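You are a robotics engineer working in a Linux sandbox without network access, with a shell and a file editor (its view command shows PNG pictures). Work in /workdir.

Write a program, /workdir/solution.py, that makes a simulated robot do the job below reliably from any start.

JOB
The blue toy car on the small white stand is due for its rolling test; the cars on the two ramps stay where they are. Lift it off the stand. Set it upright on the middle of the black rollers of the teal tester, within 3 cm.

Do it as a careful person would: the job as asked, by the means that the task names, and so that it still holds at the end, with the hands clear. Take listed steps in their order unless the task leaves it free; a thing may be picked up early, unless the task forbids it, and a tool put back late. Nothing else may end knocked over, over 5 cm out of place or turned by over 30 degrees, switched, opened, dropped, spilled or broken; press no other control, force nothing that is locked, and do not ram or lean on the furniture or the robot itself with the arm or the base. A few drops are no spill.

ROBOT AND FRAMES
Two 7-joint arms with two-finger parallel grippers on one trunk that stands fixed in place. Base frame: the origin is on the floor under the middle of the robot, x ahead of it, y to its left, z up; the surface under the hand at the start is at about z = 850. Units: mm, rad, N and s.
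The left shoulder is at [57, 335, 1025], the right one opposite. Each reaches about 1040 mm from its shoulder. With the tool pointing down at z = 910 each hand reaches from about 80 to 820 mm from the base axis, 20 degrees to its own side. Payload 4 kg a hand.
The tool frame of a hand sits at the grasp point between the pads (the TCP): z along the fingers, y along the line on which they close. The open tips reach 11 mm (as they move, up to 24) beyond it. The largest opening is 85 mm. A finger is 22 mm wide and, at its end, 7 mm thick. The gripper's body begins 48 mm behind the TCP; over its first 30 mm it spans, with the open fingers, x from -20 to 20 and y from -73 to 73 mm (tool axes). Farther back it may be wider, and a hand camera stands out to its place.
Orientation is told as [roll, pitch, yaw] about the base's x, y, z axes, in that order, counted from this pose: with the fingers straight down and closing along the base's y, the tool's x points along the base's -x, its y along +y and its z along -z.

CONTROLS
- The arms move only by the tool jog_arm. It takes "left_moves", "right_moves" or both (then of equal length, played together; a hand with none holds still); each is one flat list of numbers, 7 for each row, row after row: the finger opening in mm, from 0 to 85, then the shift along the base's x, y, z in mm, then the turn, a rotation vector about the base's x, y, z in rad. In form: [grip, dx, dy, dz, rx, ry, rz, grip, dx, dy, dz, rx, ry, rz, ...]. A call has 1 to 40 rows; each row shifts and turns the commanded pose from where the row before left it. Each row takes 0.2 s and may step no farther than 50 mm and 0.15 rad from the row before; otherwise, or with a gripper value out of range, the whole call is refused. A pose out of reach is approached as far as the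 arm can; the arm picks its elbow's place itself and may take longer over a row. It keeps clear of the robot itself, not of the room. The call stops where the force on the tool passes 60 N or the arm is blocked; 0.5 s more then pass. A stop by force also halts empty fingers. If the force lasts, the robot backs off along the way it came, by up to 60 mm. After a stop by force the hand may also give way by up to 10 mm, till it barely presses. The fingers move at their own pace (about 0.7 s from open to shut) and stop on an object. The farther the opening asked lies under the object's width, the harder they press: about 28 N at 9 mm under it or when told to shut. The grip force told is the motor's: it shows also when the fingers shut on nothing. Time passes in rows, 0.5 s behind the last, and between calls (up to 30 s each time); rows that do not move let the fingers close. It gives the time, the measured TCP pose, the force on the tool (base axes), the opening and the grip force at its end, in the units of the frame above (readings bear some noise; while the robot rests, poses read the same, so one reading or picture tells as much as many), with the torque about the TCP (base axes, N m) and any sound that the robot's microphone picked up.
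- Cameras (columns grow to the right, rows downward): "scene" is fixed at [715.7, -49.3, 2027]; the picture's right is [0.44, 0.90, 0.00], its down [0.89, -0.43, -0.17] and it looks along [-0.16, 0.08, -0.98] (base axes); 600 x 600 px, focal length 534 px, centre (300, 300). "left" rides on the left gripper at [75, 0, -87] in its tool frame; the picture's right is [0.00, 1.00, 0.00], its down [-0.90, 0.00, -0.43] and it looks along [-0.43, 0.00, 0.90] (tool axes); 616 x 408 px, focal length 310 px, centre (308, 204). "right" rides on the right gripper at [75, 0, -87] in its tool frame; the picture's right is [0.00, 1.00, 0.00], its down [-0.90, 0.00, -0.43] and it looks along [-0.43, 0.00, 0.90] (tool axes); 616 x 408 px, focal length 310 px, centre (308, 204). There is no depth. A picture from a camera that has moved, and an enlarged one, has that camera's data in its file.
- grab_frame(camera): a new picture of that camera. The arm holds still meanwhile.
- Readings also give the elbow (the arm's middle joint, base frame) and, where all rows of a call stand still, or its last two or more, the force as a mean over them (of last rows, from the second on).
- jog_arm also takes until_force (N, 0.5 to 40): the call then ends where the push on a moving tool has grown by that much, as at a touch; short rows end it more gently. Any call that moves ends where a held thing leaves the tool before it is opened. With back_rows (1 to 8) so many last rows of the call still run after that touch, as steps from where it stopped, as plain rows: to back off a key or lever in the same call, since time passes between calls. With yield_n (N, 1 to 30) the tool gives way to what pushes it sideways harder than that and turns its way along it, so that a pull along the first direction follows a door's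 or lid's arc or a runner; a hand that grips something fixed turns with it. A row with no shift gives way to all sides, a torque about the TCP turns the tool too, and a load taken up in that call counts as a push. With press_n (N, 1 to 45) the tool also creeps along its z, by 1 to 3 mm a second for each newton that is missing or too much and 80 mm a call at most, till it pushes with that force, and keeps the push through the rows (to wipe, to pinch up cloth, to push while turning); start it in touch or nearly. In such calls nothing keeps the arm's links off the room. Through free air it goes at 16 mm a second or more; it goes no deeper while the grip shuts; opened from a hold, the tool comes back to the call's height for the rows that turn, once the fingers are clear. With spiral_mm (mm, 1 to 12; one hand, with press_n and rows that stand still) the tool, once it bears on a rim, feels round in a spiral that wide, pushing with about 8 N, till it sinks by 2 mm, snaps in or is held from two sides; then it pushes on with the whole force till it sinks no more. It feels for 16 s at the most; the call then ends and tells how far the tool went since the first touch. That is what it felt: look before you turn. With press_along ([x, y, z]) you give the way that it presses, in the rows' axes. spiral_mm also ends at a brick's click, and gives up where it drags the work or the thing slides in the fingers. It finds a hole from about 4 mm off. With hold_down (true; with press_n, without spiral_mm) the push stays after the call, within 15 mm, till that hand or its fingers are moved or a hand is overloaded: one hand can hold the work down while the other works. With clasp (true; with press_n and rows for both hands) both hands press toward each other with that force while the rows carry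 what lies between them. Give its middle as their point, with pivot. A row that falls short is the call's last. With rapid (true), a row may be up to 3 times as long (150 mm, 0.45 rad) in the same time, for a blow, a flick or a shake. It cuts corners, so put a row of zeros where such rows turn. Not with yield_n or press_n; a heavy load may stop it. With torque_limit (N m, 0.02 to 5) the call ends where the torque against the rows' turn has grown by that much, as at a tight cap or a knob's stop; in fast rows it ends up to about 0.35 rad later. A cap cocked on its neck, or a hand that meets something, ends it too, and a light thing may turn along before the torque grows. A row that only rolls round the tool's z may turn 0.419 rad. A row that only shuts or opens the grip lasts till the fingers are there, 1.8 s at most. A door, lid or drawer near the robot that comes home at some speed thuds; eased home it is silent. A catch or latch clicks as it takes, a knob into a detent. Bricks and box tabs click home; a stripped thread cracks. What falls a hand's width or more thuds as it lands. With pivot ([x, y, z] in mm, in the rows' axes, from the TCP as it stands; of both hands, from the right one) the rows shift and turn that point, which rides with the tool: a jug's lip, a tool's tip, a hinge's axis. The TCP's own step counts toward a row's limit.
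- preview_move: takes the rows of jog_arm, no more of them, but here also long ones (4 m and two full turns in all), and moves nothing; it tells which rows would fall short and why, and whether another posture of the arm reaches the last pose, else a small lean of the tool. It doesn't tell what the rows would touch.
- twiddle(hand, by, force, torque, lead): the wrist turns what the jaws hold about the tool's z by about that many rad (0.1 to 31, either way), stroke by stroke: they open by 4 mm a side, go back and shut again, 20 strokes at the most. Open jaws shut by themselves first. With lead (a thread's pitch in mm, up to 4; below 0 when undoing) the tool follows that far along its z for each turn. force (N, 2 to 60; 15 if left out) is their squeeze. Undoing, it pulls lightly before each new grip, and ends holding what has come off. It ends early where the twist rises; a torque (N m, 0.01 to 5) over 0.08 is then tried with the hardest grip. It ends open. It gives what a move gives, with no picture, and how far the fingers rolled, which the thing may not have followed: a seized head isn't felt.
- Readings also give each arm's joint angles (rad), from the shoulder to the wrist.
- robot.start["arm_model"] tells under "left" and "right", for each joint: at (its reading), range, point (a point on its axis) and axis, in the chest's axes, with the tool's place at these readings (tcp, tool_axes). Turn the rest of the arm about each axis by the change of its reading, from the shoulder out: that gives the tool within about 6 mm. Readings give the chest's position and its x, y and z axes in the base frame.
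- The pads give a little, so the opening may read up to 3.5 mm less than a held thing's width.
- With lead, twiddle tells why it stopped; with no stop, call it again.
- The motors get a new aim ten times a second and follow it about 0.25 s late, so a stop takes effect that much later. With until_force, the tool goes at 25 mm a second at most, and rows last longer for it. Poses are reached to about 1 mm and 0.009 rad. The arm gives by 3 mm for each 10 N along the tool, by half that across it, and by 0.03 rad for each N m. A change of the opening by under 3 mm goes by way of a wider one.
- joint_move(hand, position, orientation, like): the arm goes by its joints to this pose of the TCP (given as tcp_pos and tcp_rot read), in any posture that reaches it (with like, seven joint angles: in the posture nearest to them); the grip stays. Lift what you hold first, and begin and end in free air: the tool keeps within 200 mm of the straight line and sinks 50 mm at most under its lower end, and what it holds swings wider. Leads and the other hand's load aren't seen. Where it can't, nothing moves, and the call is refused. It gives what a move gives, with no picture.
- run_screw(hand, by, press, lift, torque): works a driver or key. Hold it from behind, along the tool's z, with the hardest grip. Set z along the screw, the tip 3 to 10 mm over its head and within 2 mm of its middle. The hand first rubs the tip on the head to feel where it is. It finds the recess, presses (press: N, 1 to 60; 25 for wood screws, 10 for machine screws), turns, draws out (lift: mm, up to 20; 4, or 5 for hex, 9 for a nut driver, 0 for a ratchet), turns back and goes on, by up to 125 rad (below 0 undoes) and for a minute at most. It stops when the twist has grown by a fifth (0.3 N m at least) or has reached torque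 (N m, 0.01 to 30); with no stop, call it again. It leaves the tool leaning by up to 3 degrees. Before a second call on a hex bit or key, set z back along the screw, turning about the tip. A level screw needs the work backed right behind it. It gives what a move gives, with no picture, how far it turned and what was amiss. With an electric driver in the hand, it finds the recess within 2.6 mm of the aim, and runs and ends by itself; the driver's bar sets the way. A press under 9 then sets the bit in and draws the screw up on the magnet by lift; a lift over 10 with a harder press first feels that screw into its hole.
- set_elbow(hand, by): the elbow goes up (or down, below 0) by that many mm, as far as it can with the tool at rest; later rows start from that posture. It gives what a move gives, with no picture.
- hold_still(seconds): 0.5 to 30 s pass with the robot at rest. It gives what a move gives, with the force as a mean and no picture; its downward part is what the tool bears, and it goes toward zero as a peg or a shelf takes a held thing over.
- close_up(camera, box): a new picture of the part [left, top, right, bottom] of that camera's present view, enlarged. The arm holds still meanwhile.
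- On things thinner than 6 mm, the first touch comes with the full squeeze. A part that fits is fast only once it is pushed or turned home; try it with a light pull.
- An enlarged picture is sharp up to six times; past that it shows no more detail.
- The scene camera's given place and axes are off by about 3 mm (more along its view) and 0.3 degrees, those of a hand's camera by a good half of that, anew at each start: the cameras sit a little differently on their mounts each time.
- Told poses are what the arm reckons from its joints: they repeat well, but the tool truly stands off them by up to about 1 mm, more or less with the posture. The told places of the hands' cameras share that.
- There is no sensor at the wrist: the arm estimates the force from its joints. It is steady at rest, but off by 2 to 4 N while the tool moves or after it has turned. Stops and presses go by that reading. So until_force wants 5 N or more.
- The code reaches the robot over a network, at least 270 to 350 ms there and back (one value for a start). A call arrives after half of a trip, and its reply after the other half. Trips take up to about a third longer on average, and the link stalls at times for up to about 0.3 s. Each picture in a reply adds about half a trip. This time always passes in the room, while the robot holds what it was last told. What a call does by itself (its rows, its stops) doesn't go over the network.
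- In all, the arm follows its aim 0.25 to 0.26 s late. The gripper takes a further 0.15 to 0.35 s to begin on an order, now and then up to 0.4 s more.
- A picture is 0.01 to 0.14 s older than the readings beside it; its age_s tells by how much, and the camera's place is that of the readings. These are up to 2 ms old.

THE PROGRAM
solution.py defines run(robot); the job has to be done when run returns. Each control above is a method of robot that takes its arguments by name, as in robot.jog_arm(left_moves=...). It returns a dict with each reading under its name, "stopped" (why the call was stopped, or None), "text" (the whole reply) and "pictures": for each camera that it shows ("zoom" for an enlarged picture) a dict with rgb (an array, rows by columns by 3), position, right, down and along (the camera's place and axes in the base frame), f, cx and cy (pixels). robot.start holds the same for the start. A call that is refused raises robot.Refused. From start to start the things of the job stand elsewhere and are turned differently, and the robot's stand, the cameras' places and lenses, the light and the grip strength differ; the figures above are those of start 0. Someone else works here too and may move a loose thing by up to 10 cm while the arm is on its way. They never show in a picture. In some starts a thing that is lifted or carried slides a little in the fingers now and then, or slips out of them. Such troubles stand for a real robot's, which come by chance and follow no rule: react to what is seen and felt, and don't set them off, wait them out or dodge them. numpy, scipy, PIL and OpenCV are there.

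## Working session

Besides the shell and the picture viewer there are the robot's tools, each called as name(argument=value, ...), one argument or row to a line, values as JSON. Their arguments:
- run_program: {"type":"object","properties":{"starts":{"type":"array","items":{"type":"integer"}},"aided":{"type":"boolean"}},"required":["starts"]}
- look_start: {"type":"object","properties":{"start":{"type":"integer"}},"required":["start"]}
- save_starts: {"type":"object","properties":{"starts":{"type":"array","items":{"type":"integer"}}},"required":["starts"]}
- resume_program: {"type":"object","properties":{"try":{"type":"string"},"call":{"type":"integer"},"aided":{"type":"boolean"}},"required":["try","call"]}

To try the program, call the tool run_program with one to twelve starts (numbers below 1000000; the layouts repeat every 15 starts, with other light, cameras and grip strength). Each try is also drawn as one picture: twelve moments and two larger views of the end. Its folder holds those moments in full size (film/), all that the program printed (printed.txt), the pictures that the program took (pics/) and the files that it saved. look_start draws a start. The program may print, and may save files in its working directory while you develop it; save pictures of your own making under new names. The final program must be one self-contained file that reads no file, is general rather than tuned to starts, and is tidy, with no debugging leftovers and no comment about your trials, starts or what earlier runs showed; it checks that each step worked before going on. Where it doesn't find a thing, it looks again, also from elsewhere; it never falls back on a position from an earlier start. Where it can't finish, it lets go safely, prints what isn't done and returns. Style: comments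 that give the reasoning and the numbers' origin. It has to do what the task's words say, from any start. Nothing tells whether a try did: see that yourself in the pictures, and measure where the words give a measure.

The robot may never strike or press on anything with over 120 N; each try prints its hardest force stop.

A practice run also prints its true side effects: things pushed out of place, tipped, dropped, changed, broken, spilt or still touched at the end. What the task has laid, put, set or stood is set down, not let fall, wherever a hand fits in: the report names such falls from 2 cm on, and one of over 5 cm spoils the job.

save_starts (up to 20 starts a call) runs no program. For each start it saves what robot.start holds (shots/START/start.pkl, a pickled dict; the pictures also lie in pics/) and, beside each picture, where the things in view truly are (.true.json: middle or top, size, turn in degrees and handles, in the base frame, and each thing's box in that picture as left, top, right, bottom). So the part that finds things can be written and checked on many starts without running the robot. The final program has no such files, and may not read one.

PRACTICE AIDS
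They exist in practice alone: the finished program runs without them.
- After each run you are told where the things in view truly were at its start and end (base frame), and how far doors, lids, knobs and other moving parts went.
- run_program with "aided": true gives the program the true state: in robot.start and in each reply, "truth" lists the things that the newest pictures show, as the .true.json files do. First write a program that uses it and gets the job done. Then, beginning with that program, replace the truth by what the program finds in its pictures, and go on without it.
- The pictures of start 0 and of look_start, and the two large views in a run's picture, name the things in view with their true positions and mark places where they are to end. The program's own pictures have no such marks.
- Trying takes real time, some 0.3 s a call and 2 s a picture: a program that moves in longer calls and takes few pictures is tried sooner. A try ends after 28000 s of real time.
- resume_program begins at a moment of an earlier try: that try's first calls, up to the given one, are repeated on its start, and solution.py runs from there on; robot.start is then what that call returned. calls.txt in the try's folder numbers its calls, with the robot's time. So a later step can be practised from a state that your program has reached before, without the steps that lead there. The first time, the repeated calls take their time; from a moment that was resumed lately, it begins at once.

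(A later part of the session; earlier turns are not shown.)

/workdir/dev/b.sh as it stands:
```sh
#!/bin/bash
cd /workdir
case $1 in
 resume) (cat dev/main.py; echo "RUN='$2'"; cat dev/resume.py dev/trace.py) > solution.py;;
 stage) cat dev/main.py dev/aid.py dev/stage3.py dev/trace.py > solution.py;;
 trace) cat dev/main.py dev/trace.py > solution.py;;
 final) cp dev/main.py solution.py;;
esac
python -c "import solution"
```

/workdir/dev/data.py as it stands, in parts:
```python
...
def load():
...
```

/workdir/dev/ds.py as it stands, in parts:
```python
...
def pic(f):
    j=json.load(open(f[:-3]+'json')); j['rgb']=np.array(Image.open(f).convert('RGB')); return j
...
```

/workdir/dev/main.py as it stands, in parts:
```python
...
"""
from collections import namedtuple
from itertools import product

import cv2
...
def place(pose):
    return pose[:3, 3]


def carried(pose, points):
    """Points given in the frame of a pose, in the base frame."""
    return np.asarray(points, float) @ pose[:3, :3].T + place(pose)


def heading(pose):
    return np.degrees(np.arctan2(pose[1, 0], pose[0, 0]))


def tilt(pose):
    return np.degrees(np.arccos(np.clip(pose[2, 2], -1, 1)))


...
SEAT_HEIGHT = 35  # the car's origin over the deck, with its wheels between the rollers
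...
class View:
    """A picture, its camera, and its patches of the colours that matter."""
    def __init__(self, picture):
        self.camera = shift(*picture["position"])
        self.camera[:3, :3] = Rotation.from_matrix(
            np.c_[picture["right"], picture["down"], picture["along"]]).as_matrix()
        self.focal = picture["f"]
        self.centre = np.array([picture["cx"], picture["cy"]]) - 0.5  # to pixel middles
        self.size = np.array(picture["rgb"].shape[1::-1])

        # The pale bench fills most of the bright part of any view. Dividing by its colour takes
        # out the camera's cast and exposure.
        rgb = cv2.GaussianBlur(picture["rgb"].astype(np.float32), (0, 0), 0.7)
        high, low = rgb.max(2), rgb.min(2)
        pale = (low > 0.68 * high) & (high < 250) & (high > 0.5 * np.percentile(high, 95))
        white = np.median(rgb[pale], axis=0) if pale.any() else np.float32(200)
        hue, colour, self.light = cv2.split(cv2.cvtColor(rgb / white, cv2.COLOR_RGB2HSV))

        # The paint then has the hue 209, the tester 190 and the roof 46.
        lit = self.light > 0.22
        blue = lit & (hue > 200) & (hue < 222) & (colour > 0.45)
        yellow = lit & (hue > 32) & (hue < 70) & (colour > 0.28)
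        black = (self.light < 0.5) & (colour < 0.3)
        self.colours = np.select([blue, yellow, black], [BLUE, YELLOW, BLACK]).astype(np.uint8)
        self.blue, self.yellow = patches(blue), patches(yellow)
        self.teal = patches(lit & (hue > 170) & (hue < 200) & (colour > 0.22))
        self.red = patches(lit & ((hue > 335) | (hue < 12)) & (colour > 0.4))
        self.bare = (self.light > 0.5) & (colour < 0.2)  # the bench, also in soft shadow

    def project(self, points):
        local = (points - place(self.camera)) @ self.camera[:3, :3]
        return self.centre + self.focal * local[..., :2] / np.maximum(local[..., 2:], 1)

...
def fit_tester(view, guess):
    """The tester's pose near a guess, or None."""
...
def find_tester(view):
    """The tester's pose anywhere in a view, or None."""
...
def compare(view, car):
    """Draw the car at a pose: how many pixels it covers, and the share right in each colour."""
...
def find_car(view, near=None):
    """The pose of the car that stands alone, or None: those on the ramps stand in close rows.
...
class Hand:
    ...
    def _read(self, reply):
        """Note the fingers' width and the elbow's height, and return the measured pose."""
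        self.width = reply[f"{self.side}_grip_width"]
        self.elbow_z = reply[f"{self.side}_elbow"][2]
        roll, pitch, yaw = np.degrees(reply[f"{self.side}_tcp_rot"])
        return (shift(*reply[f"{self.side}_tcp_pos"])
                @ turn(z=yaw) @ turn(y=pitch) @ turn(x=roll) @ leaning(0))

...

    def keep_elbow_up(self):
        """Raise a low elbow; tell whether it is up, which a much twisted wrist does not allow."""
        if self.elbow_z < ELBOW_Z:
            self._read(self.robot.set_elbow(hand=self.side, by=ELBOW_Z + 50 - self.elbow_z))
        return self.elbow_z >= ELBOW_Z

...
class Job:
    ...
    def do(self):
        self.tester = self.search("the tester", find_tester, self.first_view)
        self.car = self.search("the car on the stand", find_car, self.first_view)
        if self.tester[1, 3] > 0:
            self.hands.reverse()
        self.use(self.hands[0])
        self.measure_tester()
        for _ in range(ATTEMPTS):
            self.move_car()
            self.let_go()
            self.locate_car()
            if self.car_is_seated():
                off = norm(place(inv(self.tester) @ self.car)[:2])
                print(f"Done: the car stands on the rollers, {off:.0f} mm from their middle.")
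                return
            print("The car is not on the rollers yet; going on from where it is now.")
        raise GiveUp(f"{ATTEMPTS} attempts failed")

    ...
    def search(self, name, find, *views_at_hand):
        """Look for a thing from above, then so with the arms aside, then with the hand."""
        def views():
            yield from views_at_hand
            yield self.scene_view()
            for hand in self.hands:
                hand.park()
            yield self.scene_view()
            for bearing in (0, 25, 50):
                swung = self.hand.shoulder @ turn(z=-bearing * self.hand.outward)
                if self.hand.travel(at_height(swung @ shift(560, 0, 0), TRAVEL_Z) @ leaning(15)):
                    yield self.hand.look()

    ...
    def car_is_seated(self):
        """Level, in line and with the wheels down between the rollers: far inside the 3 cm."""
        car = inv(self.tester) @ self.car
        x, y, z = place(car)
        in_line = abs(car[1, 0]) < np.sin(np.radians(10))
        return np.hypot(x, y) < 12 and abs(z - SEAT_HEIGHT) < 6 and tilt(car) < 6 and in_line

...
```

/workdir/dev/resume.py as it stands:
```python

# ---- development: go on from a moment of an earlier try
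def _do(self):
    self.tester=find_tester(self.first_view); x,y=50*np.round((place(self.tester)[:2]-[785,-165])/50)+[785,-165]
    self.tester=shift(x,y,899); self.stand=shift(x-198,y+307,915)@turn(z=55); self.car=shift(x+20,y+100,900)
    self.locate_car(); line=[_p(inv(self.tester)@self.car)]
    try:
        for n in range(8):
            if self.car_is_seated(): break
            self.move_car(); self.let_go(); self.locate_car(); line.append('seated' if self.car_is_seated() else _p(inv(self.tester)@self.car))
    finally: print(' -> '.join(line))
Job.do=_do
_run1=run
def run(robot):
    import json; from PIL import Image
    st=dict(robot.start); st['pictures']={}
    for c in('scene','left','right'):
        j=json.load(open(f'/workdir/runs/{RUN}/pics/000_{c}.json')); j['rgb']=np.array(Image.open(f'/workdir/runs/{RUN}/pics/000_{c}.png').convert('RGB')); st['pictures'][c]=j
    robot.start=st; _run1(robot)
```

View /tmp/m.png

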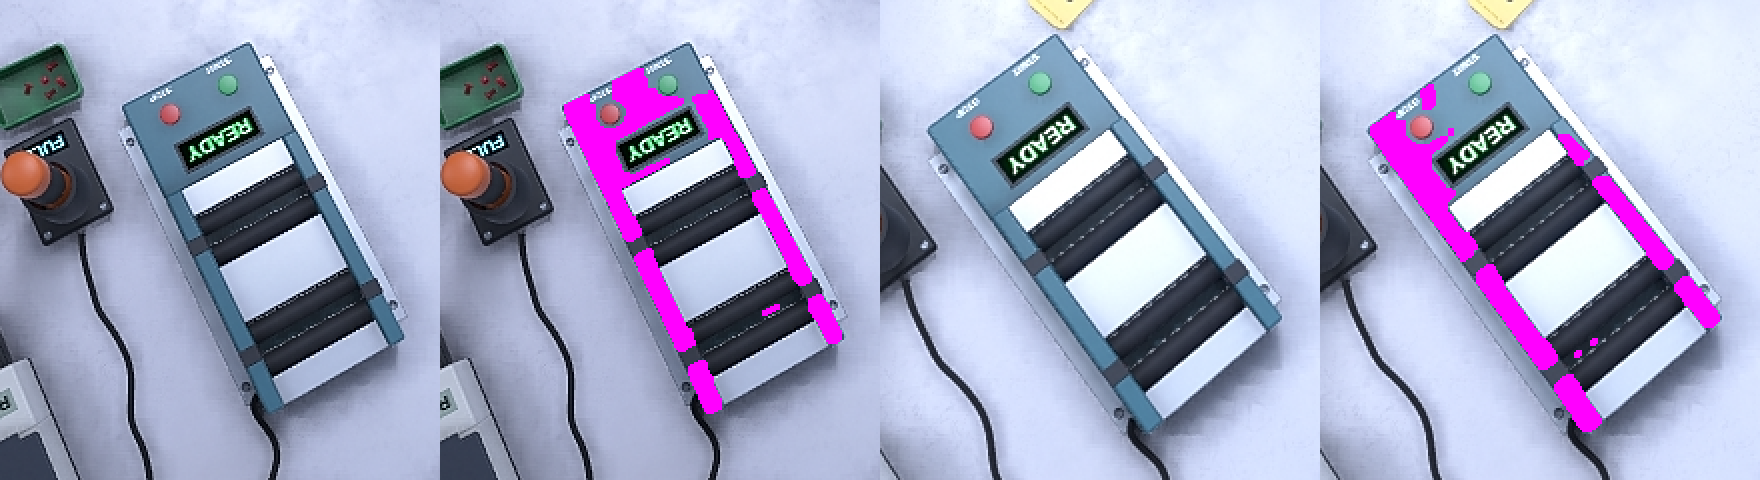

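```bash
cd /workdir && export OMP_NUM_THREADS=1 && cat > dev/t224b.py <<'E'
import sys,pickle,json,glob; sys.path.insert(0,"dev")
from main import *
import main
np.set_printoptions(suppress=True,precision=2,linewidth=200)
def hsv(pic):
    rgb = cv2.GaussianBlur(pic["rgb"].astype(np.float32), (0, 0), 0.7)
    high, low = rgb.max(2), rgb.min(2)
    pale = (low > 0.68 * high) & (high < 250) & (high > 0.5 * np.percentile(high, 95))
    white = np.median(rgb[pale], axis=0)
    return cv2.cvtColor(rgb / white, cv2.COLOR_RGB2HSV),white
main.GOOD_FIT=3
R=[]
for f in sorted(glob.glob('shots/*/start.pkl')):
    d=pickle.load(open(f,'rb'))
    v=View(d['pictures']['scene']); t=find_tester(v); H,w=hsv(d['pictures']['scene'])
    pts=[(-185,55,-17),(-185,-55,-17),(-140,55,-5),(-140,-55,-5),(-165,0,-10),(0,57,8),(0,-57,8)]
    px=v.project(carried(t,pts)).round().astype(int)
    h=H[px[:,1],px[:,0]]
    R.append((h[:,1].min(),f.split('/')[1],h[:,0].round(),h[:,1],w.round()))
R.sort(key=lambda r:r[0])
for r in R[:14]+R[-3:]: print(*r[1:])
E
python dev/t224b.py
```

```text
228 [186. 187. 187. 187. 186. 189. 190.] [0.19 0.26 0.19 0.26 0.21 0.3  0.34] [168. 179. 207.]
224 [187. 189. 187. 190. 186. 191. 192.] [0.21 0.28 0.22 0.3  0.24 0.34 0.38] [171. 180. 208.]
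200 [186. 189. 185. 190. 186. 191. 192.] [0.22 0.3  0.24 0.31 0.26 0.35 0.39] [171. 179. 206.]
214 [186. 186. 186. 188. 185. 190. 190.] [0.22 0.24 0.24 0.27 0.23 0.36 0.38] [150. 162. 196.]
8 [186. 192. 186. 189. 190. 191. 192.] [0.22 0.29 0.26 0.31 0.26 0.38 0.4 ] [175. 185. 212.]
205 [191. 192. 192. 192. 190. 193. 191.] [0.22 0.26 0.24 0.28 0.23 0.38 0.38] [203. 208. 226.]
215 [187. 188. 186. 189. 187. 189. 190.] [0.22 0.28 0.23 0.29 0.24 0.33 0.36] [202. 199. 217.]
219 [186. 188. 187. 189. 187. 192. 191.] [0.22 0.26 0.25 0.3  0.25 0.39 0.38] [201. 202. 231.]
201 [185. 189. 188. 190. 187. 190. 191.] [0.22 0.3  0.25 0.32 0.26 0.36 0.39] [185. 191. 222.]
231 [186. 189. 186. 189. 189. 191. 190.] [0.24 0.33 0.23 0.32 0.29 0.28 0.36] [182. 198. 223.]
220 [187. 190. 186. 190. 188. 192. 192.] [0.23 0.32 0.23 0.32 0.27 0.3  0.36] [162. 173. 191.]
202 [188. 189. 191. 190. 187. 190. 191.] [0.24 0.3  0.29 0.31 0.28 0.4  0.39] [220. 212. 229.]
13 [186. 190. 188. 190. 188. 189. 190.] [0.25 0.35 0.25 0.34 0.3  0.3  0.36] [191. 197. 216.]
236 [186. 190. 187. 190. 188. 191. 192.] [0.25 0.34 0.27 0.35 0.3  0.38 0.4 ] [166. 181. 205.]
18 [192. 190. 192. 192. 190. 192. 191.] [0.4  0.39 0.41 0.42 0.41 0.41 0.4 ] [156. 159. 183.]
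232 [192. 192. 192. 192. 191. 192. 192.] [0.4  0.41 0.41 0.43 0.41 0.43 0.44] [193. 200. 232.]
234 [191. 188. 190. 190. 190. 192. 191.] [0.4  0.41 0.42 0.43 0.4  0.43 0.44] [186. 191. 219.]
```

save_starts(
  starts=[300,301,302,303,304,305,306,307,308,309,310,311,312,313,314,315,316,317,318,319],
)

```text
shots/300: start.pkl, pics/000_scene.true.json, pics/000_right.true.json, pics/000_left.true.json
shots/301: start.pkl, pics/000_scene.true.json, pics/000_right.true.json, pics/000_left.true.json
shots/302: start.pkl, pics/000_scene.true.json, pics/000_right.true.json, pics/000_left.true.json
shots/303: start.pkl, pics/000_scene.true.json, pics/000_right.true.json, pics/000_left.true.json
shots/304: start.pkl, pics/000_scene.true.json, pics/000_right.true.json, pics/000_left.true.json
shots/305: start.pkl, pics/000_scene.true.json, pics/000_right.true.json, pics/000_left.true.json
shots/306: start.pkl, pics/000_scene.true.json, pics/000_right.true.json, pics/000_left.true.json
shots/307: start.pkl, pics/000_scene.true.json, pics/000_right.true.json, pics/000_left.true.json
shots/308: start.pkl, pics/000_scene.true.json, pics/000_right.true.json, pics/000_left.true.json
shots/309: start.pkl, pics/000_scene.true.json, pics/000_right.true.json, pics/000_left.true.json
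shots/310: start.pkl, pics/000_scene.true.json, pics/000_right.true.json, pics/000_left.true.json
shots/311: start.pkl, pics/000_scene.true.json, pics/000_right.true.json, pics/000_left.true.json
shots/312: start.pkl, pics/000_scene.true.json, pics/000_right.true.json, pics/000_left.true.json
shots/313: start.pkl, pics/000_scene.true.json, pics/000_right.true.json, pics/000_left.true.json
shots/314: start.pkl, pics/000_scene.true.json, pics/000_right.true.json, pics/000_left.true.json
shots/315: start.pkl, pics/000_scene.true.json, pics/000_right.true.json, pics/000_left.true.json
shots/316: start.pkl, pics/000_scene.true.json, pics/000_right.true.json, pics/000_left.true.json
shots/317: start.pkl, pics/000_scene.true.json, pics/000_right.true.json, pics/000_left.true.json
shots/318: start.pkl, pics/000_scene.true.json, pics/000_right.true.json, pics/000_left.true.json
shots/319: start.pkl, pics/000_scene.true.json, pics/000_right.true.json, pics/000_left.true.json
```

save_starts(
  starts=[320,321,322,323,324,325,326,327,328,329,330,331,332,333,334,335,336,337,338,339],
)

```text
shots/320: start.pkl, pics/000_scene.true.json, pics/000_right.true.json, pics/000_left.true.json
shots/321: start.pkl, pics/000_scene.true.json, pics/000_right.true.json, pics/000_left.true.json
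shots/322: start.pkl, pics/000_scene.true.json, pics/000_right.true.json, pics/000_left.true.json
shots/323: start.pkl, pics/000_scene.true.json, pics/000_right.true.json, pics/000_left.true.json
shots/324: start.pkl, pics/000_scene.true.json, pics/000_right.true.json, pics/000_left.true.json
shots/325: start.pkl, pics/000_scene.true.json, pics/000_right.true.json, pics/000_left.true.json
shots/326: start.pkl, pics/000_scene.true.json, pics/000_right.true.json, pics/000_left.true.json
shots/327: start.pkl, pics/000_scene.true.json, pics/000_right.true.json, pics/000_left.true.json
shots/328: start.pkl, pics/000_scene.true.json, pics/000_right.true.json, pics/000_left.true.json
shots/329: start.pkl, pics/000_scene.true.json, pics/000_right.true.json, pics/000_left.true.json
shots/330: start.pkl, pics/000_scene.true.json, pics/000_right.true.json, pics/000_left.true.json
shots/331: start.pkl, pics/000_scene.true.json, pics/000_right.true.json, pics/000_left.true.json
shots/332: start.pkl, pics/000_scene.true.json, pics/000_right.true.json, pics/000_left.true.json
shots/333: start.pkl, pics/000_scene.true.json, pics/000_right.true.json, pics/000_left.true.json
shots/334: start.pkl, pics/000_scene.true.json, pics/000_right.true.json, pics/000_left.true.json
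shots/335: start.pkl, pics/000_scene.true.json, pics/000_right.true.json, pics/000_left.true.json
shots/336: start.pkl, pics/000_scene.true.json, pics/000_right.true.json, pics/000_left.true.json
shots/337: start.pkl, pics/000_scene.true.json, pics/000_right.true.json, pics/000_left.true.json
shots/338: start.pkl, pics/000_scene.true.json, pics/000_right.true.json, pics/000_left.true.json
shots/339: start.pkl, pics/000_scene.true.json, pics/000_right.true.json, pics/000_left.true.json
```

```bash
cd /workdir && cat dev/margin.py; ls; ls shots | wc -l; nproc
```

```text
import sys,glob; sys.path.insert(0,'dev')
from main import *
from ds import pic
np.set_printoptions(suppress=True,precision=1)
for run in sorted(sum((glob.glob(f'runs/{a}_*') for a in sys.argv[1:]),[])):
    F=sorted(glob.glob(run+'/pics/*_right.png')); br=View(pic(F[0])).light; V=[]
    for f in F[1:4]+F[-1:]:
        v=View(pic(f)); br=np.maximum(br,v.light); e=mount_error(v,np.minimum(br,1)); v.camera=v.camera@inv(MOUNT)@shift(*e)@MOUNT; V.append((v,e))
    s=View(pic(run+'/pics/000_scene.png')); t=fit_tester(V[0][0],find_tester(s))
    x,y=50*np.round((place(t)[:2]-[785,-165])/50)+[785,-165]; T=shift(x,y,899); S=shift(x-198,y+307,915)@turn(z=55)
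    h=fit_standing_car(V[2][0],[S]); c=fit_standing_car(V[3][0],[T@shift(0,0,35)])
    print(run[5:],'tester',place(inv(T)@t),'hover',None if h is None else (place(inv(S)@h),round(heading(h)-55,1),round(tilt(h),1)),'end',None if c is None else (place(inv(t)@c)-[0,0,35],round(tilt(inv(t)@c),1)),V[0][1],V[2][1])
dev
pics
runs
shots
solution.py
start0
100
2
```

```bash
cd /workdir && export OMP_NUM_THREADS=1 && cat > dev/sweep.py <<'E'
import sys,pickle,json,glob,types; sys.path.insert(0,"dev")
import numpy as np
from ds import pic
np.set_printoptions(suppress=True,precision=2,linewidth=200)
src=open('dev/main.py').read()
D=[(f.split('/')[1],pickle.load(open(f,'rb'))['pictures']['scene'],json.load(open(f.replace('start.pkl','pics/000_scene.true.json')))['things'][1]['top']) for f in sorted(glob.glob('shots/*/start.pkl'))]
H=[]
seen=set()
for run in sorted(glob.glob('runs/*'))[::-1]:
    s=run.split('_')[-1]
    F=sorted(glob.glob(run+'/pics/*_right.png'))
    if s in seen or len(F)<4: continue
    p=pic(F[1])
    if abs(p['position'][2]-1150)>40: continue
    seen.add(s); H.append((run,pic(run+'/pics/000_scene.png'),p))
print(len(D),len(H))
for th in sys.argv[1:]:
    m=types.ModuleType('m'); exec(src.replace('(hue < 200) & (colour > 0.22)',f'(hue < 200) & (colour > {th})'),m.__dict__)
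    f0=m.fit; last=[0]
    def f(*a,**k):
        r=f0(*a,**k); last[0]=r[1]; return r
    m.fit=f
    E=[];bad=[]
    for s,p,top in D:
        t=m.find_tester(m.View(p))
        if t is None: bad.append(s); continue
        E.append(np.r_[m.place(t)-top,m.heading(t),last[0]])
    E=np.array(E); print(th,'scene bad',bad,'mean',E.mean(0),'max',np.abs(E).max(0),'top misfits',np.sort(E[:,-1])[-4:])
    E=[];bad=[]
    for run,s,p in H:
        t=m.find_tester(m.View(s)); t=None if t is None else m.fit_tester(m.View(p),t)
        if t is None: bad.append(run); continue
        x,y=50*np.round((m.place(t)[:2]-[785,-165])/50)+[785,-165]
        E.append(np.r_[m.place(t)-[x,y,899],m.heading(t),last[0]])
    E=np.array(E); print(th,' hand bad',bad,'mean',E.mean(0),'max',np.abs(E).max(0),'top misfits',np.sort(E[:,-1])[-4:])
E
(python dev/sweep.py 0.22 0.18 0.1 > /tmp/a.txt & python dev/sweep.py 0.15 0.13  > /tmp/b.txt; wait); cat /tmp/a.txt /tmp/b.txt
```

```text
100 38
0.22 scene bad ['224', '228'] mean [ 1.76 -1.68 -3.19 -0.08  0.3 ] max [10.47 15.56 24.7   0.73  0.59] top misfits [0.5  0.55 0.58 0.59]
0.22  hand bad [] mean [ 0.76 -0.43  0.31 -0.05  0.46] max [4.77 4.26 4.63 0.66 0.64] top misfits [0.57 0.59 0.61 0.64]
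0.18 scene bad [] mean [ 1.79 -1.11 -0.41 -0.07  0.29] max [10.51 14.11 16.67  0.68  0.52] top misfits [0.48 0.48 0.51 0.52]
0.18  hand bad [] mean [ 0.51 -0.47  0.95 -0.01  0.43] max [4.45 3.97 5.08 0.77 0.62] top misfits [0.53 0.58 0.58 0.62]
0.1 scene bad [] mean [ 1.65 -0.13  4.71 -0.05  0.33] max [11.51 11.72 16.53  0.85  0.87] top misfits [0.66 0.69 0.7  0.87]
0.1  hand bad [] mean [-0.68 -0.54  2.23 -0.02  0.28] max [6.9  3.42 6.33 1.31 0.48] top misfits [0.4  0.42 0.45 0.48]
100 38
0.15 scene bad [] mean [ 1.74 -0.77  1.5  -0.06  0.29] max [10.94 13.33 15.99  0.7   0.51] top misfits [0.47 0.5  0.5  0.51]
0.15  hand bad [] mean [ 0.15 -0.49  1.39 -0.    0.35] max [4.07 3.91 5.6  0.86 0.5 ] top misfits [0.45 0.48 0.49 0.5 ]
0.13 scene bad [] mean [ 1.68 -0.48  2.81 -0.05  0.3 ] max [10.93 11.91 13.92  0.7   0.59] top misfits [0.56 0.56 0.57 0.59]
0.13  hand bad [] mean [-0.15 -0.55  1.64  0.02  0.3 ] max [4.27 3.96 5.89 1.31 0.48] top misfits [0.41 0.43 0.44 0.48]
```

```bash
cd /workdir && export OMP_NUM_THREADS=1 && python - <<'E'
s=open('dev/main.py').read()
s=s.replace("""        # The paint then has the hue 209, the tester 190 and the roof 46.
""","""        # The paint then has the hue 209, the tester 190 and the roof 46. Glare can halve their
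        # saturation, the tester's from 0.4 to under 0.2.
""")
s=s.replace('(hue < 200) & (colour > 0.22)','(hue < 200) & (colour > 0.15)')
open('dev/main.py','w').write(s)
E
cat > dev/sweep2.py <<'E'
import sys,pickle,json,glob,types; sys.path.insert(0,"dev")
import numpy as np
np.set_printoptions(suppress=True,precision=2,linewidth=200)
src=open('dev/main.py').read()
D=[(f.split('/')[1],pickle.load(open(f,'rb'))['pictures']['scene'],json.load(open(f.replace('start.pkl','pics/000_scene.true.json')))['things'][0]['centre']) for f in sorted(glob.glob('shots/*/start.pkl'))]
for a in sys.argv[1:]:
    old,new=a.split('|'); assert old in src
    m=types.ModuleType('m'); exec(src.replace(old,new),m.__dict__)
    E=[];bad=[]
    for s,p,c in D:
        v=m.View(p); t=m.find_car(v)
        if t is None: bad.append(s); continue
        sh=m.compare(v,t)[1]
        E.append(np.r_[m.place(t)-c,m.heading(t)-55,m.tilt(t),sh.sum(),sh[2]])
    E=np.array(E); print(new,'bad',bad,'max',np.abs(E).max(0)[:5],'min shares',E[:,5:].min(0))
E
(python dev/sweep2.py "colour > 0.45|colour > 0.45" "colour > 0.45|colour > 0.55" "colour > 0.45|colour > 0.35" "hue > 200) & (hue < 222|hue > 203) & (hue < 219" > /tmp/a.txt & python dev/sweep2.py "colour > 0.28|colour > 0.38" "colour > 0.28|colour > 0.2" "hue > 32) & (hue < 70|hue > 38) & (hue < 60" > /tmp/b.txt; wait); cat /tmp/a.txt /tmp/b.txt
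python - <<'E'
import pickle,glob,numpy as np
np.set_printoptions(suppress=True,precision=2,linewidth=200)
Q={h:[] for h in('left','right')};S=[];P=[]
for f in sorted(glob.glob('shots/*/start.pkl')):
    d=pickle.load(open(f,'rb')); S.append(f.split('/')[1]); P.append(d['right_tcp_pos']+d['left_tcp_pos'])
    for h in Q: Q[h].append(d[h+'_joint angles'])
P=np.array(P); print(P.min(0),P.max(0))
for h in Q:
    q=np.array(Q[h]); print(h,q.min(0),q.max(0))
    for i in np.argsort(-np.abs(q[:,0]))[:5]: print(' ',S[i],q[i],P[i])
E
```

```text
colour > 0.45 bad [] max [ 9.58 15.04 27.32  0.87  2.28] min shares [0.74 0.18]
colour > 0.55 bad [] max [10.85 17.21 40.69  0.83  2.86] min shares [0.67 0.18]
colour > 0.35 bad [] max [12.26 12.58 17.    0.76  0.04] min shares [0.76 0.18]
hue > 203) & (hue < 219 bad [] max [ 9.59 15.01 27.34  0.84  2.45] min shares [0.67 0.18]
colour > 0.38 bad [] max [10.28 16.33 28.82  0.92  2.45] min shares [0.64 0.06]
colour > 0.2 bad [] max [ 9.17 14.46 23.69  0.89  0.05] min shares [0.75 0.18]
hue > 38) & (hue < 60 bad [] max [ 9.58 15.04 27.32  0.87  2.28] min shares [0.74 0.16]
[ 314.9 -253.6 1096.3  298.3   96.3 1096.6] [ 445.3  -92.  1224.4  449.2  584.1 1206.3]
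left [-0.98 -0.39 -1.08  1.17 -0.06  1.45 -2.45] [2.34 0.36 1.54 1.61 0.4  1.8  2.84]
  229 [ 2.34 -0.39  1.54  1.39  0.4   1.75  2.41] [ 443.4 -121.7 1135.4  402.4  222.1 1164. ]
  7 [-0.98  0.09 -0.17  1.6   0.02  1.45 -2.34] [ 440.1 -135.5 1096.9  298.3  583.4 1097.1]
  312 [-0.86  0.09 -0.05  1.42  0.    1.64 -2.33] [ 343.5 -153.1 1201.   299.6  584.  1156.1]
  222 [-0.86  0.09 -0.05  1.4   0.    1.65 -2.33] [ 440.2 -132.4 1096.5  300.7  584.1 1160.1]
  306 [-0.72  0.09  0.03  1.4  -0.    1.65 -2.4 ] [ 421.  -184.  1135.7  318.4  566.2 1160.2]
right [-0.88 -0.35 -1.59  1.21 -0.01  1.49  2.44] [2.3  0.36 1.57 1.52 0.36 1.85 2.72]
  56 [ 2.3  -0.35  1.57  1.41  0.35  1.72  2.48] [ 399.5 -227.1 1163.5  354.   125.2 1176.5]
  300 [ 2.17 -0.29  1.54  1.35  0.29  1.79  2.58] [ 389.2 -246.1 1191.7  429.   162.9 1097.3]
  233 [-0.88  0.36 -1.56  1.52  0.36  1.61  2.48] [ 386.  -249.5 1125.9  334.   547.6 1192.2]
  315 [-0.87  0.36 -1.59  1.4   0.36  1.74  2.49] [ 383.8 -253.6 1166.4  349.7  138.4 1206.3]
  0 [-0.75  0.26 -1.31  1.48  0.25  1.59  2.6 ] [ 393.3 -238.8 1130.8  331.4  549.1 1096.9]
```

```bash
cd /workdir && python - <<'E'
s=open('dev/main.py').read()
s=s.replace('''    def keep_elbow_up(self):
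''','''    def unwind(self):
        """Before the arm's first move, turn a shoulder that stands near its stop away from it.

        Half a turn of joints 1 and 3, with joint 2 mirrored, leaves elbow and tool where they are.
        If the robot refuses, the arm is only left with fewer grips to choose from.
        """
        start = self.robot.start
        first, second, third, *others = start[f"{self.side}_joint angles"]
        if abs(first) > np.pi / 2:
            half = np.pi if first > 0 else -np.pi
            with suppress(self.robot.Refused):
                self.pose = self._read(self.robot.joint_move(
                    hand=self.side, like=[first - half, -second, third - half, *others],
                    position=start[f"{self.side}_tcp_pos"],
                    orientation=start[f"{self.side}_tcp_rot"]))

    def keep_elbow_up(self):
''')
s=s.replace('''from collections import namedtuple
''','''from collections import namedtuple
from contextlib import suppress
''')
s=s.replace('''        self.tester = self.search("the tester", find_tester, self.first_view)
''','''        for hand in self.hands:
            hand.unwind()
        self.tester = self.search("the tester", find_tester, self.first_view)
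''')
s=s.replace("abs(z - SEAT_HEIGHT) < 6","abs(z - SEAT_HEIGHT) < 7")
open('dev/main.py','w').write(s)
E
dev/b.sh trace
```

```text
(no output)
```

run_program(
  starts=[56,300,229,228,224],
)

```text
start 56: the program ran to its end; ended at 43 s after 21 calls; force stops 0; side effects: none; picture: runs/035_start56/film.png
truly, at the start (base frame, mm): toy car middle [587.0, 92.0, 915.0], turned -35.0 degrees; tester rollers top [785.0, -215.0, 899.0], turned -90.0 degrees; direction switch middle [615.0, -365.0, 1039.0], slid to -5.0 (shut -5.0, open 5.0); cordless screwdriver middle [635.0, -365.0, 975.0], turned -90.0 degrees; front right wheel middle [529.0, 73.0, 897.0], turned to 0.0 degrees (shut 0.0, open 360.0); bonnet screw middle [568.0, 65.0, 923.0], turned -35.0 degrees; car roof middle [597.0, 106.0, 941.0], turned -35.0 degrees; roof screw middle [601.0, 112.0, 942.0], turned -35.0 degrees; spare screw middle [520.0, -326.0, 858.0], turned 10.0 degrees; spare screw middle [539.0, -325.0, 858.0], turned -70.0 degrees; spare screw middle [530.0, -338.0, 859.0], turned -55.0 degrees; stop button middle [619.0, -245.0, 887.0], slid to -0.0 (shut 0.0, open 3.0); parts tray middle [532.0, -350.0, 862.0], turned -92.0 degrees; car roof middle [560.0, -153.0, 853.0], turned -80.0 degrees; start button middle [619.0, -185.0, 887.0], slid to -0.0 (shut 0.0, open 3.0); spare screw middle [544.0, -338.0, 858.0], turned 15.0 degrees
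truly, at the end (base frame, mm): toy car middle [785.0, -215.0, 934.0], turned -90.0 degrees; bonnet screw middle [752.0, -215.0, 942.0], turned -90.0 degrees; car roof middle [802.0, -215.0, 961.0], turned -90.0 degrees; roof screw middle [809.0, -215.0, 961.0], turned -90.0 degrees; front left wheel middle [736.0, -251.0, 916.0], turned to 1.9 degrees (shut 0.0, open 360.0); front right wheel middle [736.0, -178.0, 916.0], turned to 2.0 degrees (shut 0.0, open 360.0); direction switch middle [615.0, -365.0, 1039.0], slid to -5.0 (shut -5.0, open 5.0); first test roller middle [722.0, -215.0, 894.0], turned to 0.0 degrees (shut 0.0, open 360.0); second test roller middle [749.0, -215.0, 894.0], turned to -0.1 degrees (shut 0.0, open 360.0); cordless screwdriver middle [635.0, -365.0, 975.0], turned -90.0 degrees; start button middle [619.0, -185.0, 887.0], slid to -0.0 (shut 0.0, open 3.0); stop button middle [619.0, -245.0, 887.0], slid to -0.0 (shut 0.0, open 3.0); rear right wheel middle [836.0, -178.0, 916.0], turned to 1.5 degrees (shut 0.0, open 360.0); third test roller middle [822.0, -215.0, 894.0], turned to -0.0 degrees (shut 0.0, open 360.0); fourth test roller middle [849.0, -215.0, 894.0], turned to -0.0 degrees (shut 0.0, open 360.0); car roof middle [560.0, -153.0, 853.0], turned -80.0 degrees
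truly, parts that move: direction switch slides from -5 (shut) to 5 (open) mm: -5 at the start, -5 to -5 on the way, -5 at the end; front right wheel turns from 0 (shut) to 360 (open) degrees: 0 at the start, 0 to 2 on the way, 2 at the end; stop button slides from 0 (shut) to 3 (open) mm: -0 at the start, -0 to -0 on the way, -0 at the end; start button slides from 0 (shut) to 3 (open) mm: -0 at the start, -0 to -0 on the way, -0 at the end; front left wheel turns from 0 (shut) to 360 (open) degrees: 0 at the start, 0 to 1.9 on the way, 1.9 at the end; first test roller turns from 0 (shut) to 360 (open) degrees: 0 at the start, 0 to 0 on the way, 0 at the end; second test roller turns from 0 (shut) to 360 (open) degrees: 0 at the start, -0.1 to 0 on the way, -0.1 at the end; third test roller turns from 0 (shut) to 360 (open) degrees: 0 at the start, 0 to 0 on the way, -0 at the end
Done: the car stands on the rollers, 3 mm from their middle.

start 300: the program ran to its end; ended at 44 s after 21 calls; force stops 0; side effects: none; picture: runs/035_start300/film.png
truly, at the start (base frame, mm): toy car middle [637.0, 92.0, 915.0], turned -35.0 degrees; tester rollers top [835.0, -215.0, 899.0], turned -90.0 degrees; front right wheel middle [579.0, 73.0, 897.0], turned to 0.0 degrees (shut 0.0, open 360.0); car roof middle [647.0, 106.0, 941.0], turned -35.0 degrees; bonnet screw middle [618.0, 65.0, 923.0], turned -35.0 degrees; roof screw middle [651.0, 112.0, 942.0], turned -35.0 degrees; rear right wheel middle [636.0, 155.0, 897.0], turned to 0.0 degrees (shut 0.0, open 360.0); front left wheel middle [639.0, 31.0, 897.0], turned to 0.0 degrees (shut 0.0, open 360.0); rear left wheel middle [696.0, 113.0, 897.0], turned to 0.0 degrees (shut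 0.0, open 360.0); direction switch middle [665.0, -365.0, 1039.0], slid to -5.0 (shut -5.0, open 5.0); car roof middle [521.0, -86.0, 853.0], turned -80.0 degrees; cordless screwdriver middle [685.0, -365.0, 975.0], turned -90.0 degrees; parts tray middle [582.0, -350.0, 862.0], turned -92.0 degrees; spare screw middle [580.0, -356.0, 858.0], turned -130.0 degrees; stop button middle [669.0, -245.0, 887.0], slid to -0.0 (shut 0.0, open 3.0); start button middle [669.0, -185.0, 887.0], slid to -0.0 (shut 0.0, open 3.0)
truly, at the end (base frame, mm): toy car middle [835.0, -215.0, 934.0], turned -90.0 degrees; tester rollers top [835.0, -215.0, 899.0], turned -90.0 degrees; bonnet screw middle [802.0, -215.0, 942.0], turned -90.0 degrees; car roof middle [852.0, -215.0, 961.0], turned -90.0 degrees; roof screw middle [859.0, -215.0, 961.0], turned -90.0 degrees; front left wheel middle [786.0, -252.0, 916.0], turned to 5.3 degrees (shut 0.0, open 360.0); front right wheel middle [786.0, -179.0, 916.0], turned to 14.7 degrees (shut 0.0, open 360.0); direction switch middle [665.0, -365.0, 1039.0], slid to -5.0 (shut -5.0, open 5.0); first test roller middle [772.0, -215.0, 894.0], turned to -0.1 degrees (shut 0.0, open 360.0); second test roller middle [799.0, -215.0, 894.0], turned to 0.0 degrees (shut 0.0, open 360.0); cordless screwdriver middle [685.0, -365.0, 975.0], turned -90.0 degrees; stop button middle [669.0, -245.0, 887.0], slid to -0.0 (shut 0.0, open 3.0); start button middle [669.0, -185.0, 887.0], slid to -0.0 (shut 0.0, open 3.0); rear right wheel middle [886.0, -179.0, 916.0], turned to 9.0 degrees (shut 0.0, open 360.0); third test roller middle [872.0, -215.0, 894.0], turned to -0.1 degrees (shut 0.0, open 360.0); fourth test roller middle [899.0,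 -215.0, 894.0], turned to 0.0 degrees (shut 0.0, open 360.0)
truly, parts that move: front right wheel turns from 0 (shut) to 360 (open) degrees: 0 at the start, 0 to 14.7 on the way, 14.7 at the end; rear right wheel turns from 0 (shut) to 360 (open) degrees: 0 at the start, 0 to 9 on the way, 9 at the end; front left wheel turns from 0 (shut) to 360 (open) degrees: 0 at the start, 0 to 5.3 on the way, 5.3 at the end; rear left wheel turns from 0 (shut) to 360 (open) degrees: 0 at the start, 0 to 5.3 on the way, 5.3 at the end; direction switch slides from -5 (shut) to 5 (open) mm: -5 at the start, -5 to -5 on the way, -5 at the end; stop button slides from 0 (shut) to 3 (open) mm: -0 at the start, -0 to -0 on the way, -0 at the end; start button slides from 0 (shut) to 3 (open) mm: -0 at the start, -0 to -0 on the way, -0 at the end; first test roller turns from 0 (shut) to 360 (open) degrees: 0 at the start, -0.1 to 0 on the way, -0.1 at the end
Done: the car stands on the rollers, 4 mm from their middle.

start 229: the program ran to its end; ended at 43 s after 21 calls; force stops 0; side effects: none; picture: runs/035_start229/film.png
truly, at the start (base frame, mm): toy car middle [637.0, 192.0, 915.0], turned -35.0 degrees; tester rollers top [835.0, -115.0, 899.0], turned -90.0 degrees; direction switch middle [666.0, -265.0, 1039.0], slid to -5.0 (shut -5.0, open 5.0); car roof middle [451.0, 15.0, 853.0], turned -80.0 degrees; cordless screwdriver middle [685.0, -265.0, 975.0], turned -90.0 degrees; spare screw middle [570.0, -226.0, 858.0], turned 10.0 degrees; front right wheel middle [579.0, 173.0, 897.0], turned to 0.0 degrees (shut 0.0, open 360.0); bonnet screw middle [618.0, 165.0, 923.0], turned -35.0 degrees; car roof middle [647.0, 206.0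, 941.0], turned -35.0 degrees; spare screw middle [589.0, -225.0, 858.0], turned -70.0 degrees; spare screw middle [580.0, -238.0, 859.0], turned -55.0 degrees; roof screw middle [651.0, 212.0, 942.0], turned -35.0 degrees; parts tray middle [582.0, -250.0, 862.0], turned -92.0 degrees; stop button middle [669.0, -145.0, 887.0], slid to -0.0 (shut 0.0, open 3.0); spare screw middle [594.0, -238.0, 858.0], turned 15.0 degrees; spare screw middle [580.0, -256.0, 858.0], turned -130.0 degrees
truly, at the end (base frame, mm): toy car middle [835.0, -116.0, 934.0], turned -90.0 degrees; bonnet screw middle [802.0, -116.0, 942.0], turned -90.0 degrees; car roof middle [853.0, -116.0, 961.0], turned -90.0 degrees; roof screw middle [859.0, -116.0, 961.0], turned -90.0 degrees; front left wheel middle [786.0, -153.0, 916.0], turned to 10.8 degrees (shut 0.0, open 360.0); front right wheel middle [786.0, -79.0, 916.0], turned to 6.4 degrees (shut 0.0, open 360.0); direction switch middle [666.0, -265.0, 1039.0], slid to -5.0 (shut -5.0, open 5.0); first test roller middle [772.0, -115.0, 894.0], turned to -0.0 degrees (shut 0.0, open 360.0); cordless screwdriver middle [685.0, -265.0, 975.0], turned -90.0 degrees; second test roller middle [799.0, -115.0, 894.0], turned to 0.0 degrees (shut 0.0, open 360.0); stop button middle [669.0, -145.0, 887.0], slid to -0.0 (shut 0.0, open 3.0); start button middle [669.0, -85.0, 887.0], slid to -0.0 (shut 0.0, open 3.0); rear right wheel middle [886.0, -80.0, 916.0], turned to 6.5 degrees (shut 0.0, open 360.0); third test roller middle [872.0, -115.0, 894.0], turned to -0.0 degrees (shut 0.0, open 360.0); fourth test roller middle [899.0, -115.0, 894.0], turned to 0.0 degrees (shut 0.0, open 360.0); spare screw middle [594.0, -238.0,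 858.0], turned 15.0 degrees
truly, parts that move: direction switch slides from -5 (shut) to 5 (open) mm: -5 at the start, -5 to -5 on the way, -5 at the end; front right wheel turns from 0 (shut) to 360 (open) degrees: 0 at the start, 0 to 6.4 on the way, 6.4 at the end; stop button slides from 0 (shut) to 3 (open) mm: -0 at the start, -0 to -0 on the way, -0 at the end; start button slides from 0 (shut) to 3 (open) mm: -0 at the start, -0 to -0 on the way, -0 at the end; front left wheel turns from 0 (shut) to 360 (open) degrees: 0 at the start, 0 to 10.8 on the way, 10.8 at the end; first test roller turns from 0 (shut) to 360 (open) degrees: 0 at the start, 0 to 0 on the way, -0 at the end; second test roller turns from 0 (shut) to 360 (open) degrees: 0 at the start, 0 to 0 on the way, 0 at the end; third test roller turns from 0 (shut) to 360 (open) degrees: 0 at the start, 0 to 0 on the way, -0 at the end
Done: the car stands on the rollers, 4 mm from their middle.

start 228: the program ran to its end; ended at 38 s after 21 calls; force stops 0; side effects: none; picture: runs/035_start228/film.png
truly, at the start (base frame, mm): toy car middle [637.0, 142.0, 915.0], turned -35.0 degrees; tester rollers top [835.0, -165.0, 899.0], turned -90.0 degrees; front right wheel middle [579.0, 123.0, 897.0], turned to 0.0 degrees (shut 0.0, open 360.0); bonnet screw middle [618.0, 115.0, 923.0], turned -35.0 degrees; car roof middle [647.0, 156.0, 941.0], turned -35.0 degrees; roof screw middle [651.0, 162.0, 942.0], turned -35.0 degrees; spare screw middle [570.0, -276.0, 858.0], turned 10.0 degrees; spare screw middle [580.0, -288.0, 859.0], turned -55.0 degrees; spare screw middle [589.0, -275.0, 858.0], turned -70.0 degrees; rear right wheel middle [636.0,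 205.0, 897.0], turned to 0.0 degrees (shut 0.0, open 360.0); parts tray middle [582.0, -300.0, 862.0], turned -92.0 degrees; spare screw middle [580.0, -306.0, 858.0], turned -130.0 degrees; spare screw middle [594.0, -288.0, 858.0], turned 15.0 degrees; cordless screwdriver middle [685.0, -315.0, 975.0], turned -90.0 degrees; car roof middle [610.0, -66.0, 853.0], turned -80.0 degrees; stop button middle [669.0, -195.0, 887.0], slid to -0.0 (shut 0.0, open 3.0)
truly, at the end (base frame, mm): toy car middle [835.0, -165.0, 934.0], turned -90.0 degrees; bonnet screw middle [802.0, -165.0, 942.0], turned -90.0 degrees; car roof middle [853.0, -165.0, 961.0], turned -90.0 degrees; roof screw middle [859.0, -165.0, 961.0], turned -90.0 degrees; front left wheel middle [786.0, -202.0, 916.0], turned to 7.3 degrees (shut 0.0, open 360.0); front right wheel middle [786.0, -128.0, 916.0], turned to 8.1 degrees (shut 0.0, open 360.0); first test roller middle [772.0, -165.0, 894.0], turned to 0.0 degrees (shut 0.0, open 360.0); second test roller middle [799.0, -165.0, 894.0], turned to -0.0 degrees (shut 0.0, open 360.0); cordless screwdriver middle [685.0, -315.0, 975.0], turned -90.0 degrees; stop button middle [669.0, -195.0, 887.0], slid to -0.0 (shut 0.0, open 3.0); start button middle [669.0, -135.0, 887.0], slid to -0.0 (shut 0.0, open 3.0); rear left wheel middle [886.0, -202.0, 916.0], turned to 4.0 degrees (shut 0.0, open 360.0); rear right wheel middle [886.0, -128.0, 916.0], turned to 4.1 degrees (shut 0.0, open 360.0); third test roller middle [872.0, -165.0, 894.0], turned to -0.0 degrees (shut 0.0, open 360.0); fourth test roller middle [899.0, -165.0, 894.0], turned to -0.0 degrees (shut 0.0, open 360.0); car roof middle [610.0, -66.0, 853.0], turned -80.0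 degrees
truly, parts that move: front right wheel turns from 0 (shut) to 360 (open) degrees: 0 at the start, 0 to 8.1 on the way, 8.1 at the end; rear right wheel turns from 0 (shut) to 360 (open) degrees: 0 at the start, 0 to 4.1 on the way, 4.1 at the end; stop button slides from 0 (shut) to 3 (open) mm: -0 at the start, -0 to -0 on the way, -0 at the end; start button slides from 0 (shut) to 3 (open) mm: -0 at the start, -0 to -0 on the way, -0 at the end; front left wheel turns from 0 (shut) to 360 (open) degrees: 0.1 at the start, 0 to 7.3 on the way, 7.3 at the end; rear left wheel turns from 0 (shut) to 360 (open) degrees: 0.1 at the start, 0 to 4 on the way, 4 at the end; first test roller turns from 0 (shut) to 360 (open) degrees: 0 at the start, 0 to 0 on the way, 0 at the end; second test roller turns from 0 (shut) to 360 (open) degrees: 0 at the start, 0 to 0 on the way, -0 at the end
Done: the car stands on the rollers, 3 mm from their middle.

start 224: the program ran to its end; ended at 41 s after 24 calls; force stops 0; side effects: none; picture: runs/035_start224/film.png
truly, at the start (base frame, mm): toy car middle [637.0, 142.0, 915.0], turned -35.0 degrees; tester rollers top [835.0, -165.0, 899.0], turned -90.0 degrees; front right wheel middle [579.0, 123.0, 897.0], turned to 0.0 degrees (shut 0.0, open 360.0); car roof middle [548.0, -36.0, 853.0], turned -80.0 degrees; car roof middle [647.0, 156.0, 941.0], turned -35.0 degrees; spare screw middle [580.0, -288.0, 859.0], turned -55.0 degrees; parts tray middle [582.0, -300.0, 862.0], turned -92.0 degrees; spare screw middle [580.0, -306.0, 858.0], turned -130.0 degrees; rear right wheel middle [636.0, 205.0, 897.0], turned to 0.0 degrees (shut 0.0, open 360.0); spare screw middle [594.0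, -288.0, 858.0], turned 15.0 degrees; cordless screwdriver middle [685.0, -315.0, 975.0], turned -90.0 degrees; front left wheel middle [639.0, 81.0, 897.0], turned to 0.0 degrees (shut 0.0, open 360.0); start button middle [669.0, -135.0, 887.0], slid to -0.0 (shut 0.0, open 3.0); stop button middle [669.0, -195.0, 887.0], slid to -0.0 (shut 0.0, open 3.0)
truly, at the end (base frame, mm): toy car middle [835.0, -167.0, 934.0], turned -90.0 degrees; bonnet screw middle [802.0, -167.0, 942.0], turned -90.0 degrees; car roof middle [853.0, -167.0, 961.0], turned -90.0 degrees; roof screw middle [859.0, -167.0, 961.0], turned -90.0 degrees; front left wheel middle [786.0, -203.0, 916.0], turned to 16.7 degrees (shut 0.0, open 360.0); front right wheel middle [786.0, -130.0, 916.0], turned to 16.9 degrees (shut 0.0, open 360.0); first test roller middle [772.0, -165.0, 894.0], turned to -0.0 degrees (shut 0.0, open 360.0); second test roller middle [799.0, -165.0, 894.0], turned to 0.0 degrees (shut 0.0, open 360.0); cordless screwdriver middle [685.0, -315.0, 975.0], turned -90.0 degrees; stop button middle [669.0, -195.0, 887.0], slid to -0.0 (shut 0.0, open 3.0); rear right wheel middle [886.0, -130.0, 916.0], turned to -0.0 degrees (shut 0.0, open 360.0); third test roller middle [872.0, -165.0, 894.0], turned to -0.0 degrees (shut 0.0, open 360.0); fourth test roller middle [899.0, -165.0, 894.0], turned to 0.0 degrees (shut 0.0, open 360.0); spare screw middle [594.0, -288.0, 858.0], turned 15.0 degrees; spare screw middle [580.0, -288.0, 859.0], turned -55.0 degrees; parts tray middle [582.0, -300.0, 862.0], turned -92.0 degrees
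truly, parts that move: front right wheel turns from 0 (shut) to 360 (open) degrees: 0 at the start, -0.1 to 16.9 on the way, 16.9 at the end; rear right wheel turns from 0 (shut) to 360 (open) degrees: 0 at the start, -0.3 to 0 on the way, -0 at the end; front left wheel turns from 0 (shut) to 360 (open) degrees: 0 at the start, -0.1 to 16.7 on the way, 16.7 at the end; start button slides from 0 (shut) to 3 (open) mm: -0 at the start, -0 to -0 on the way, -0 at the end; stop button slides from 0 (shut) to 3 (open) mm: -0 at the start, -0 to -0 on the way, -0 at the end; rear left wheel turns from 0 (shut) to 360 (open) degrees: 0.1 at the start, -0.2 to 0.1 on the way, 0 at the end; first test roller turns from 0 (shut) to 360 (open) degrees: 0 at the start, 0 to 0 on the way, -0 at the end; second test roller turns from 0 (shut) to 360 (open) degrees: 0 at the start, 0 to 0 on the way, 0 at the end
Done: the car stands on the rollers, 3 mm from their middle.
```

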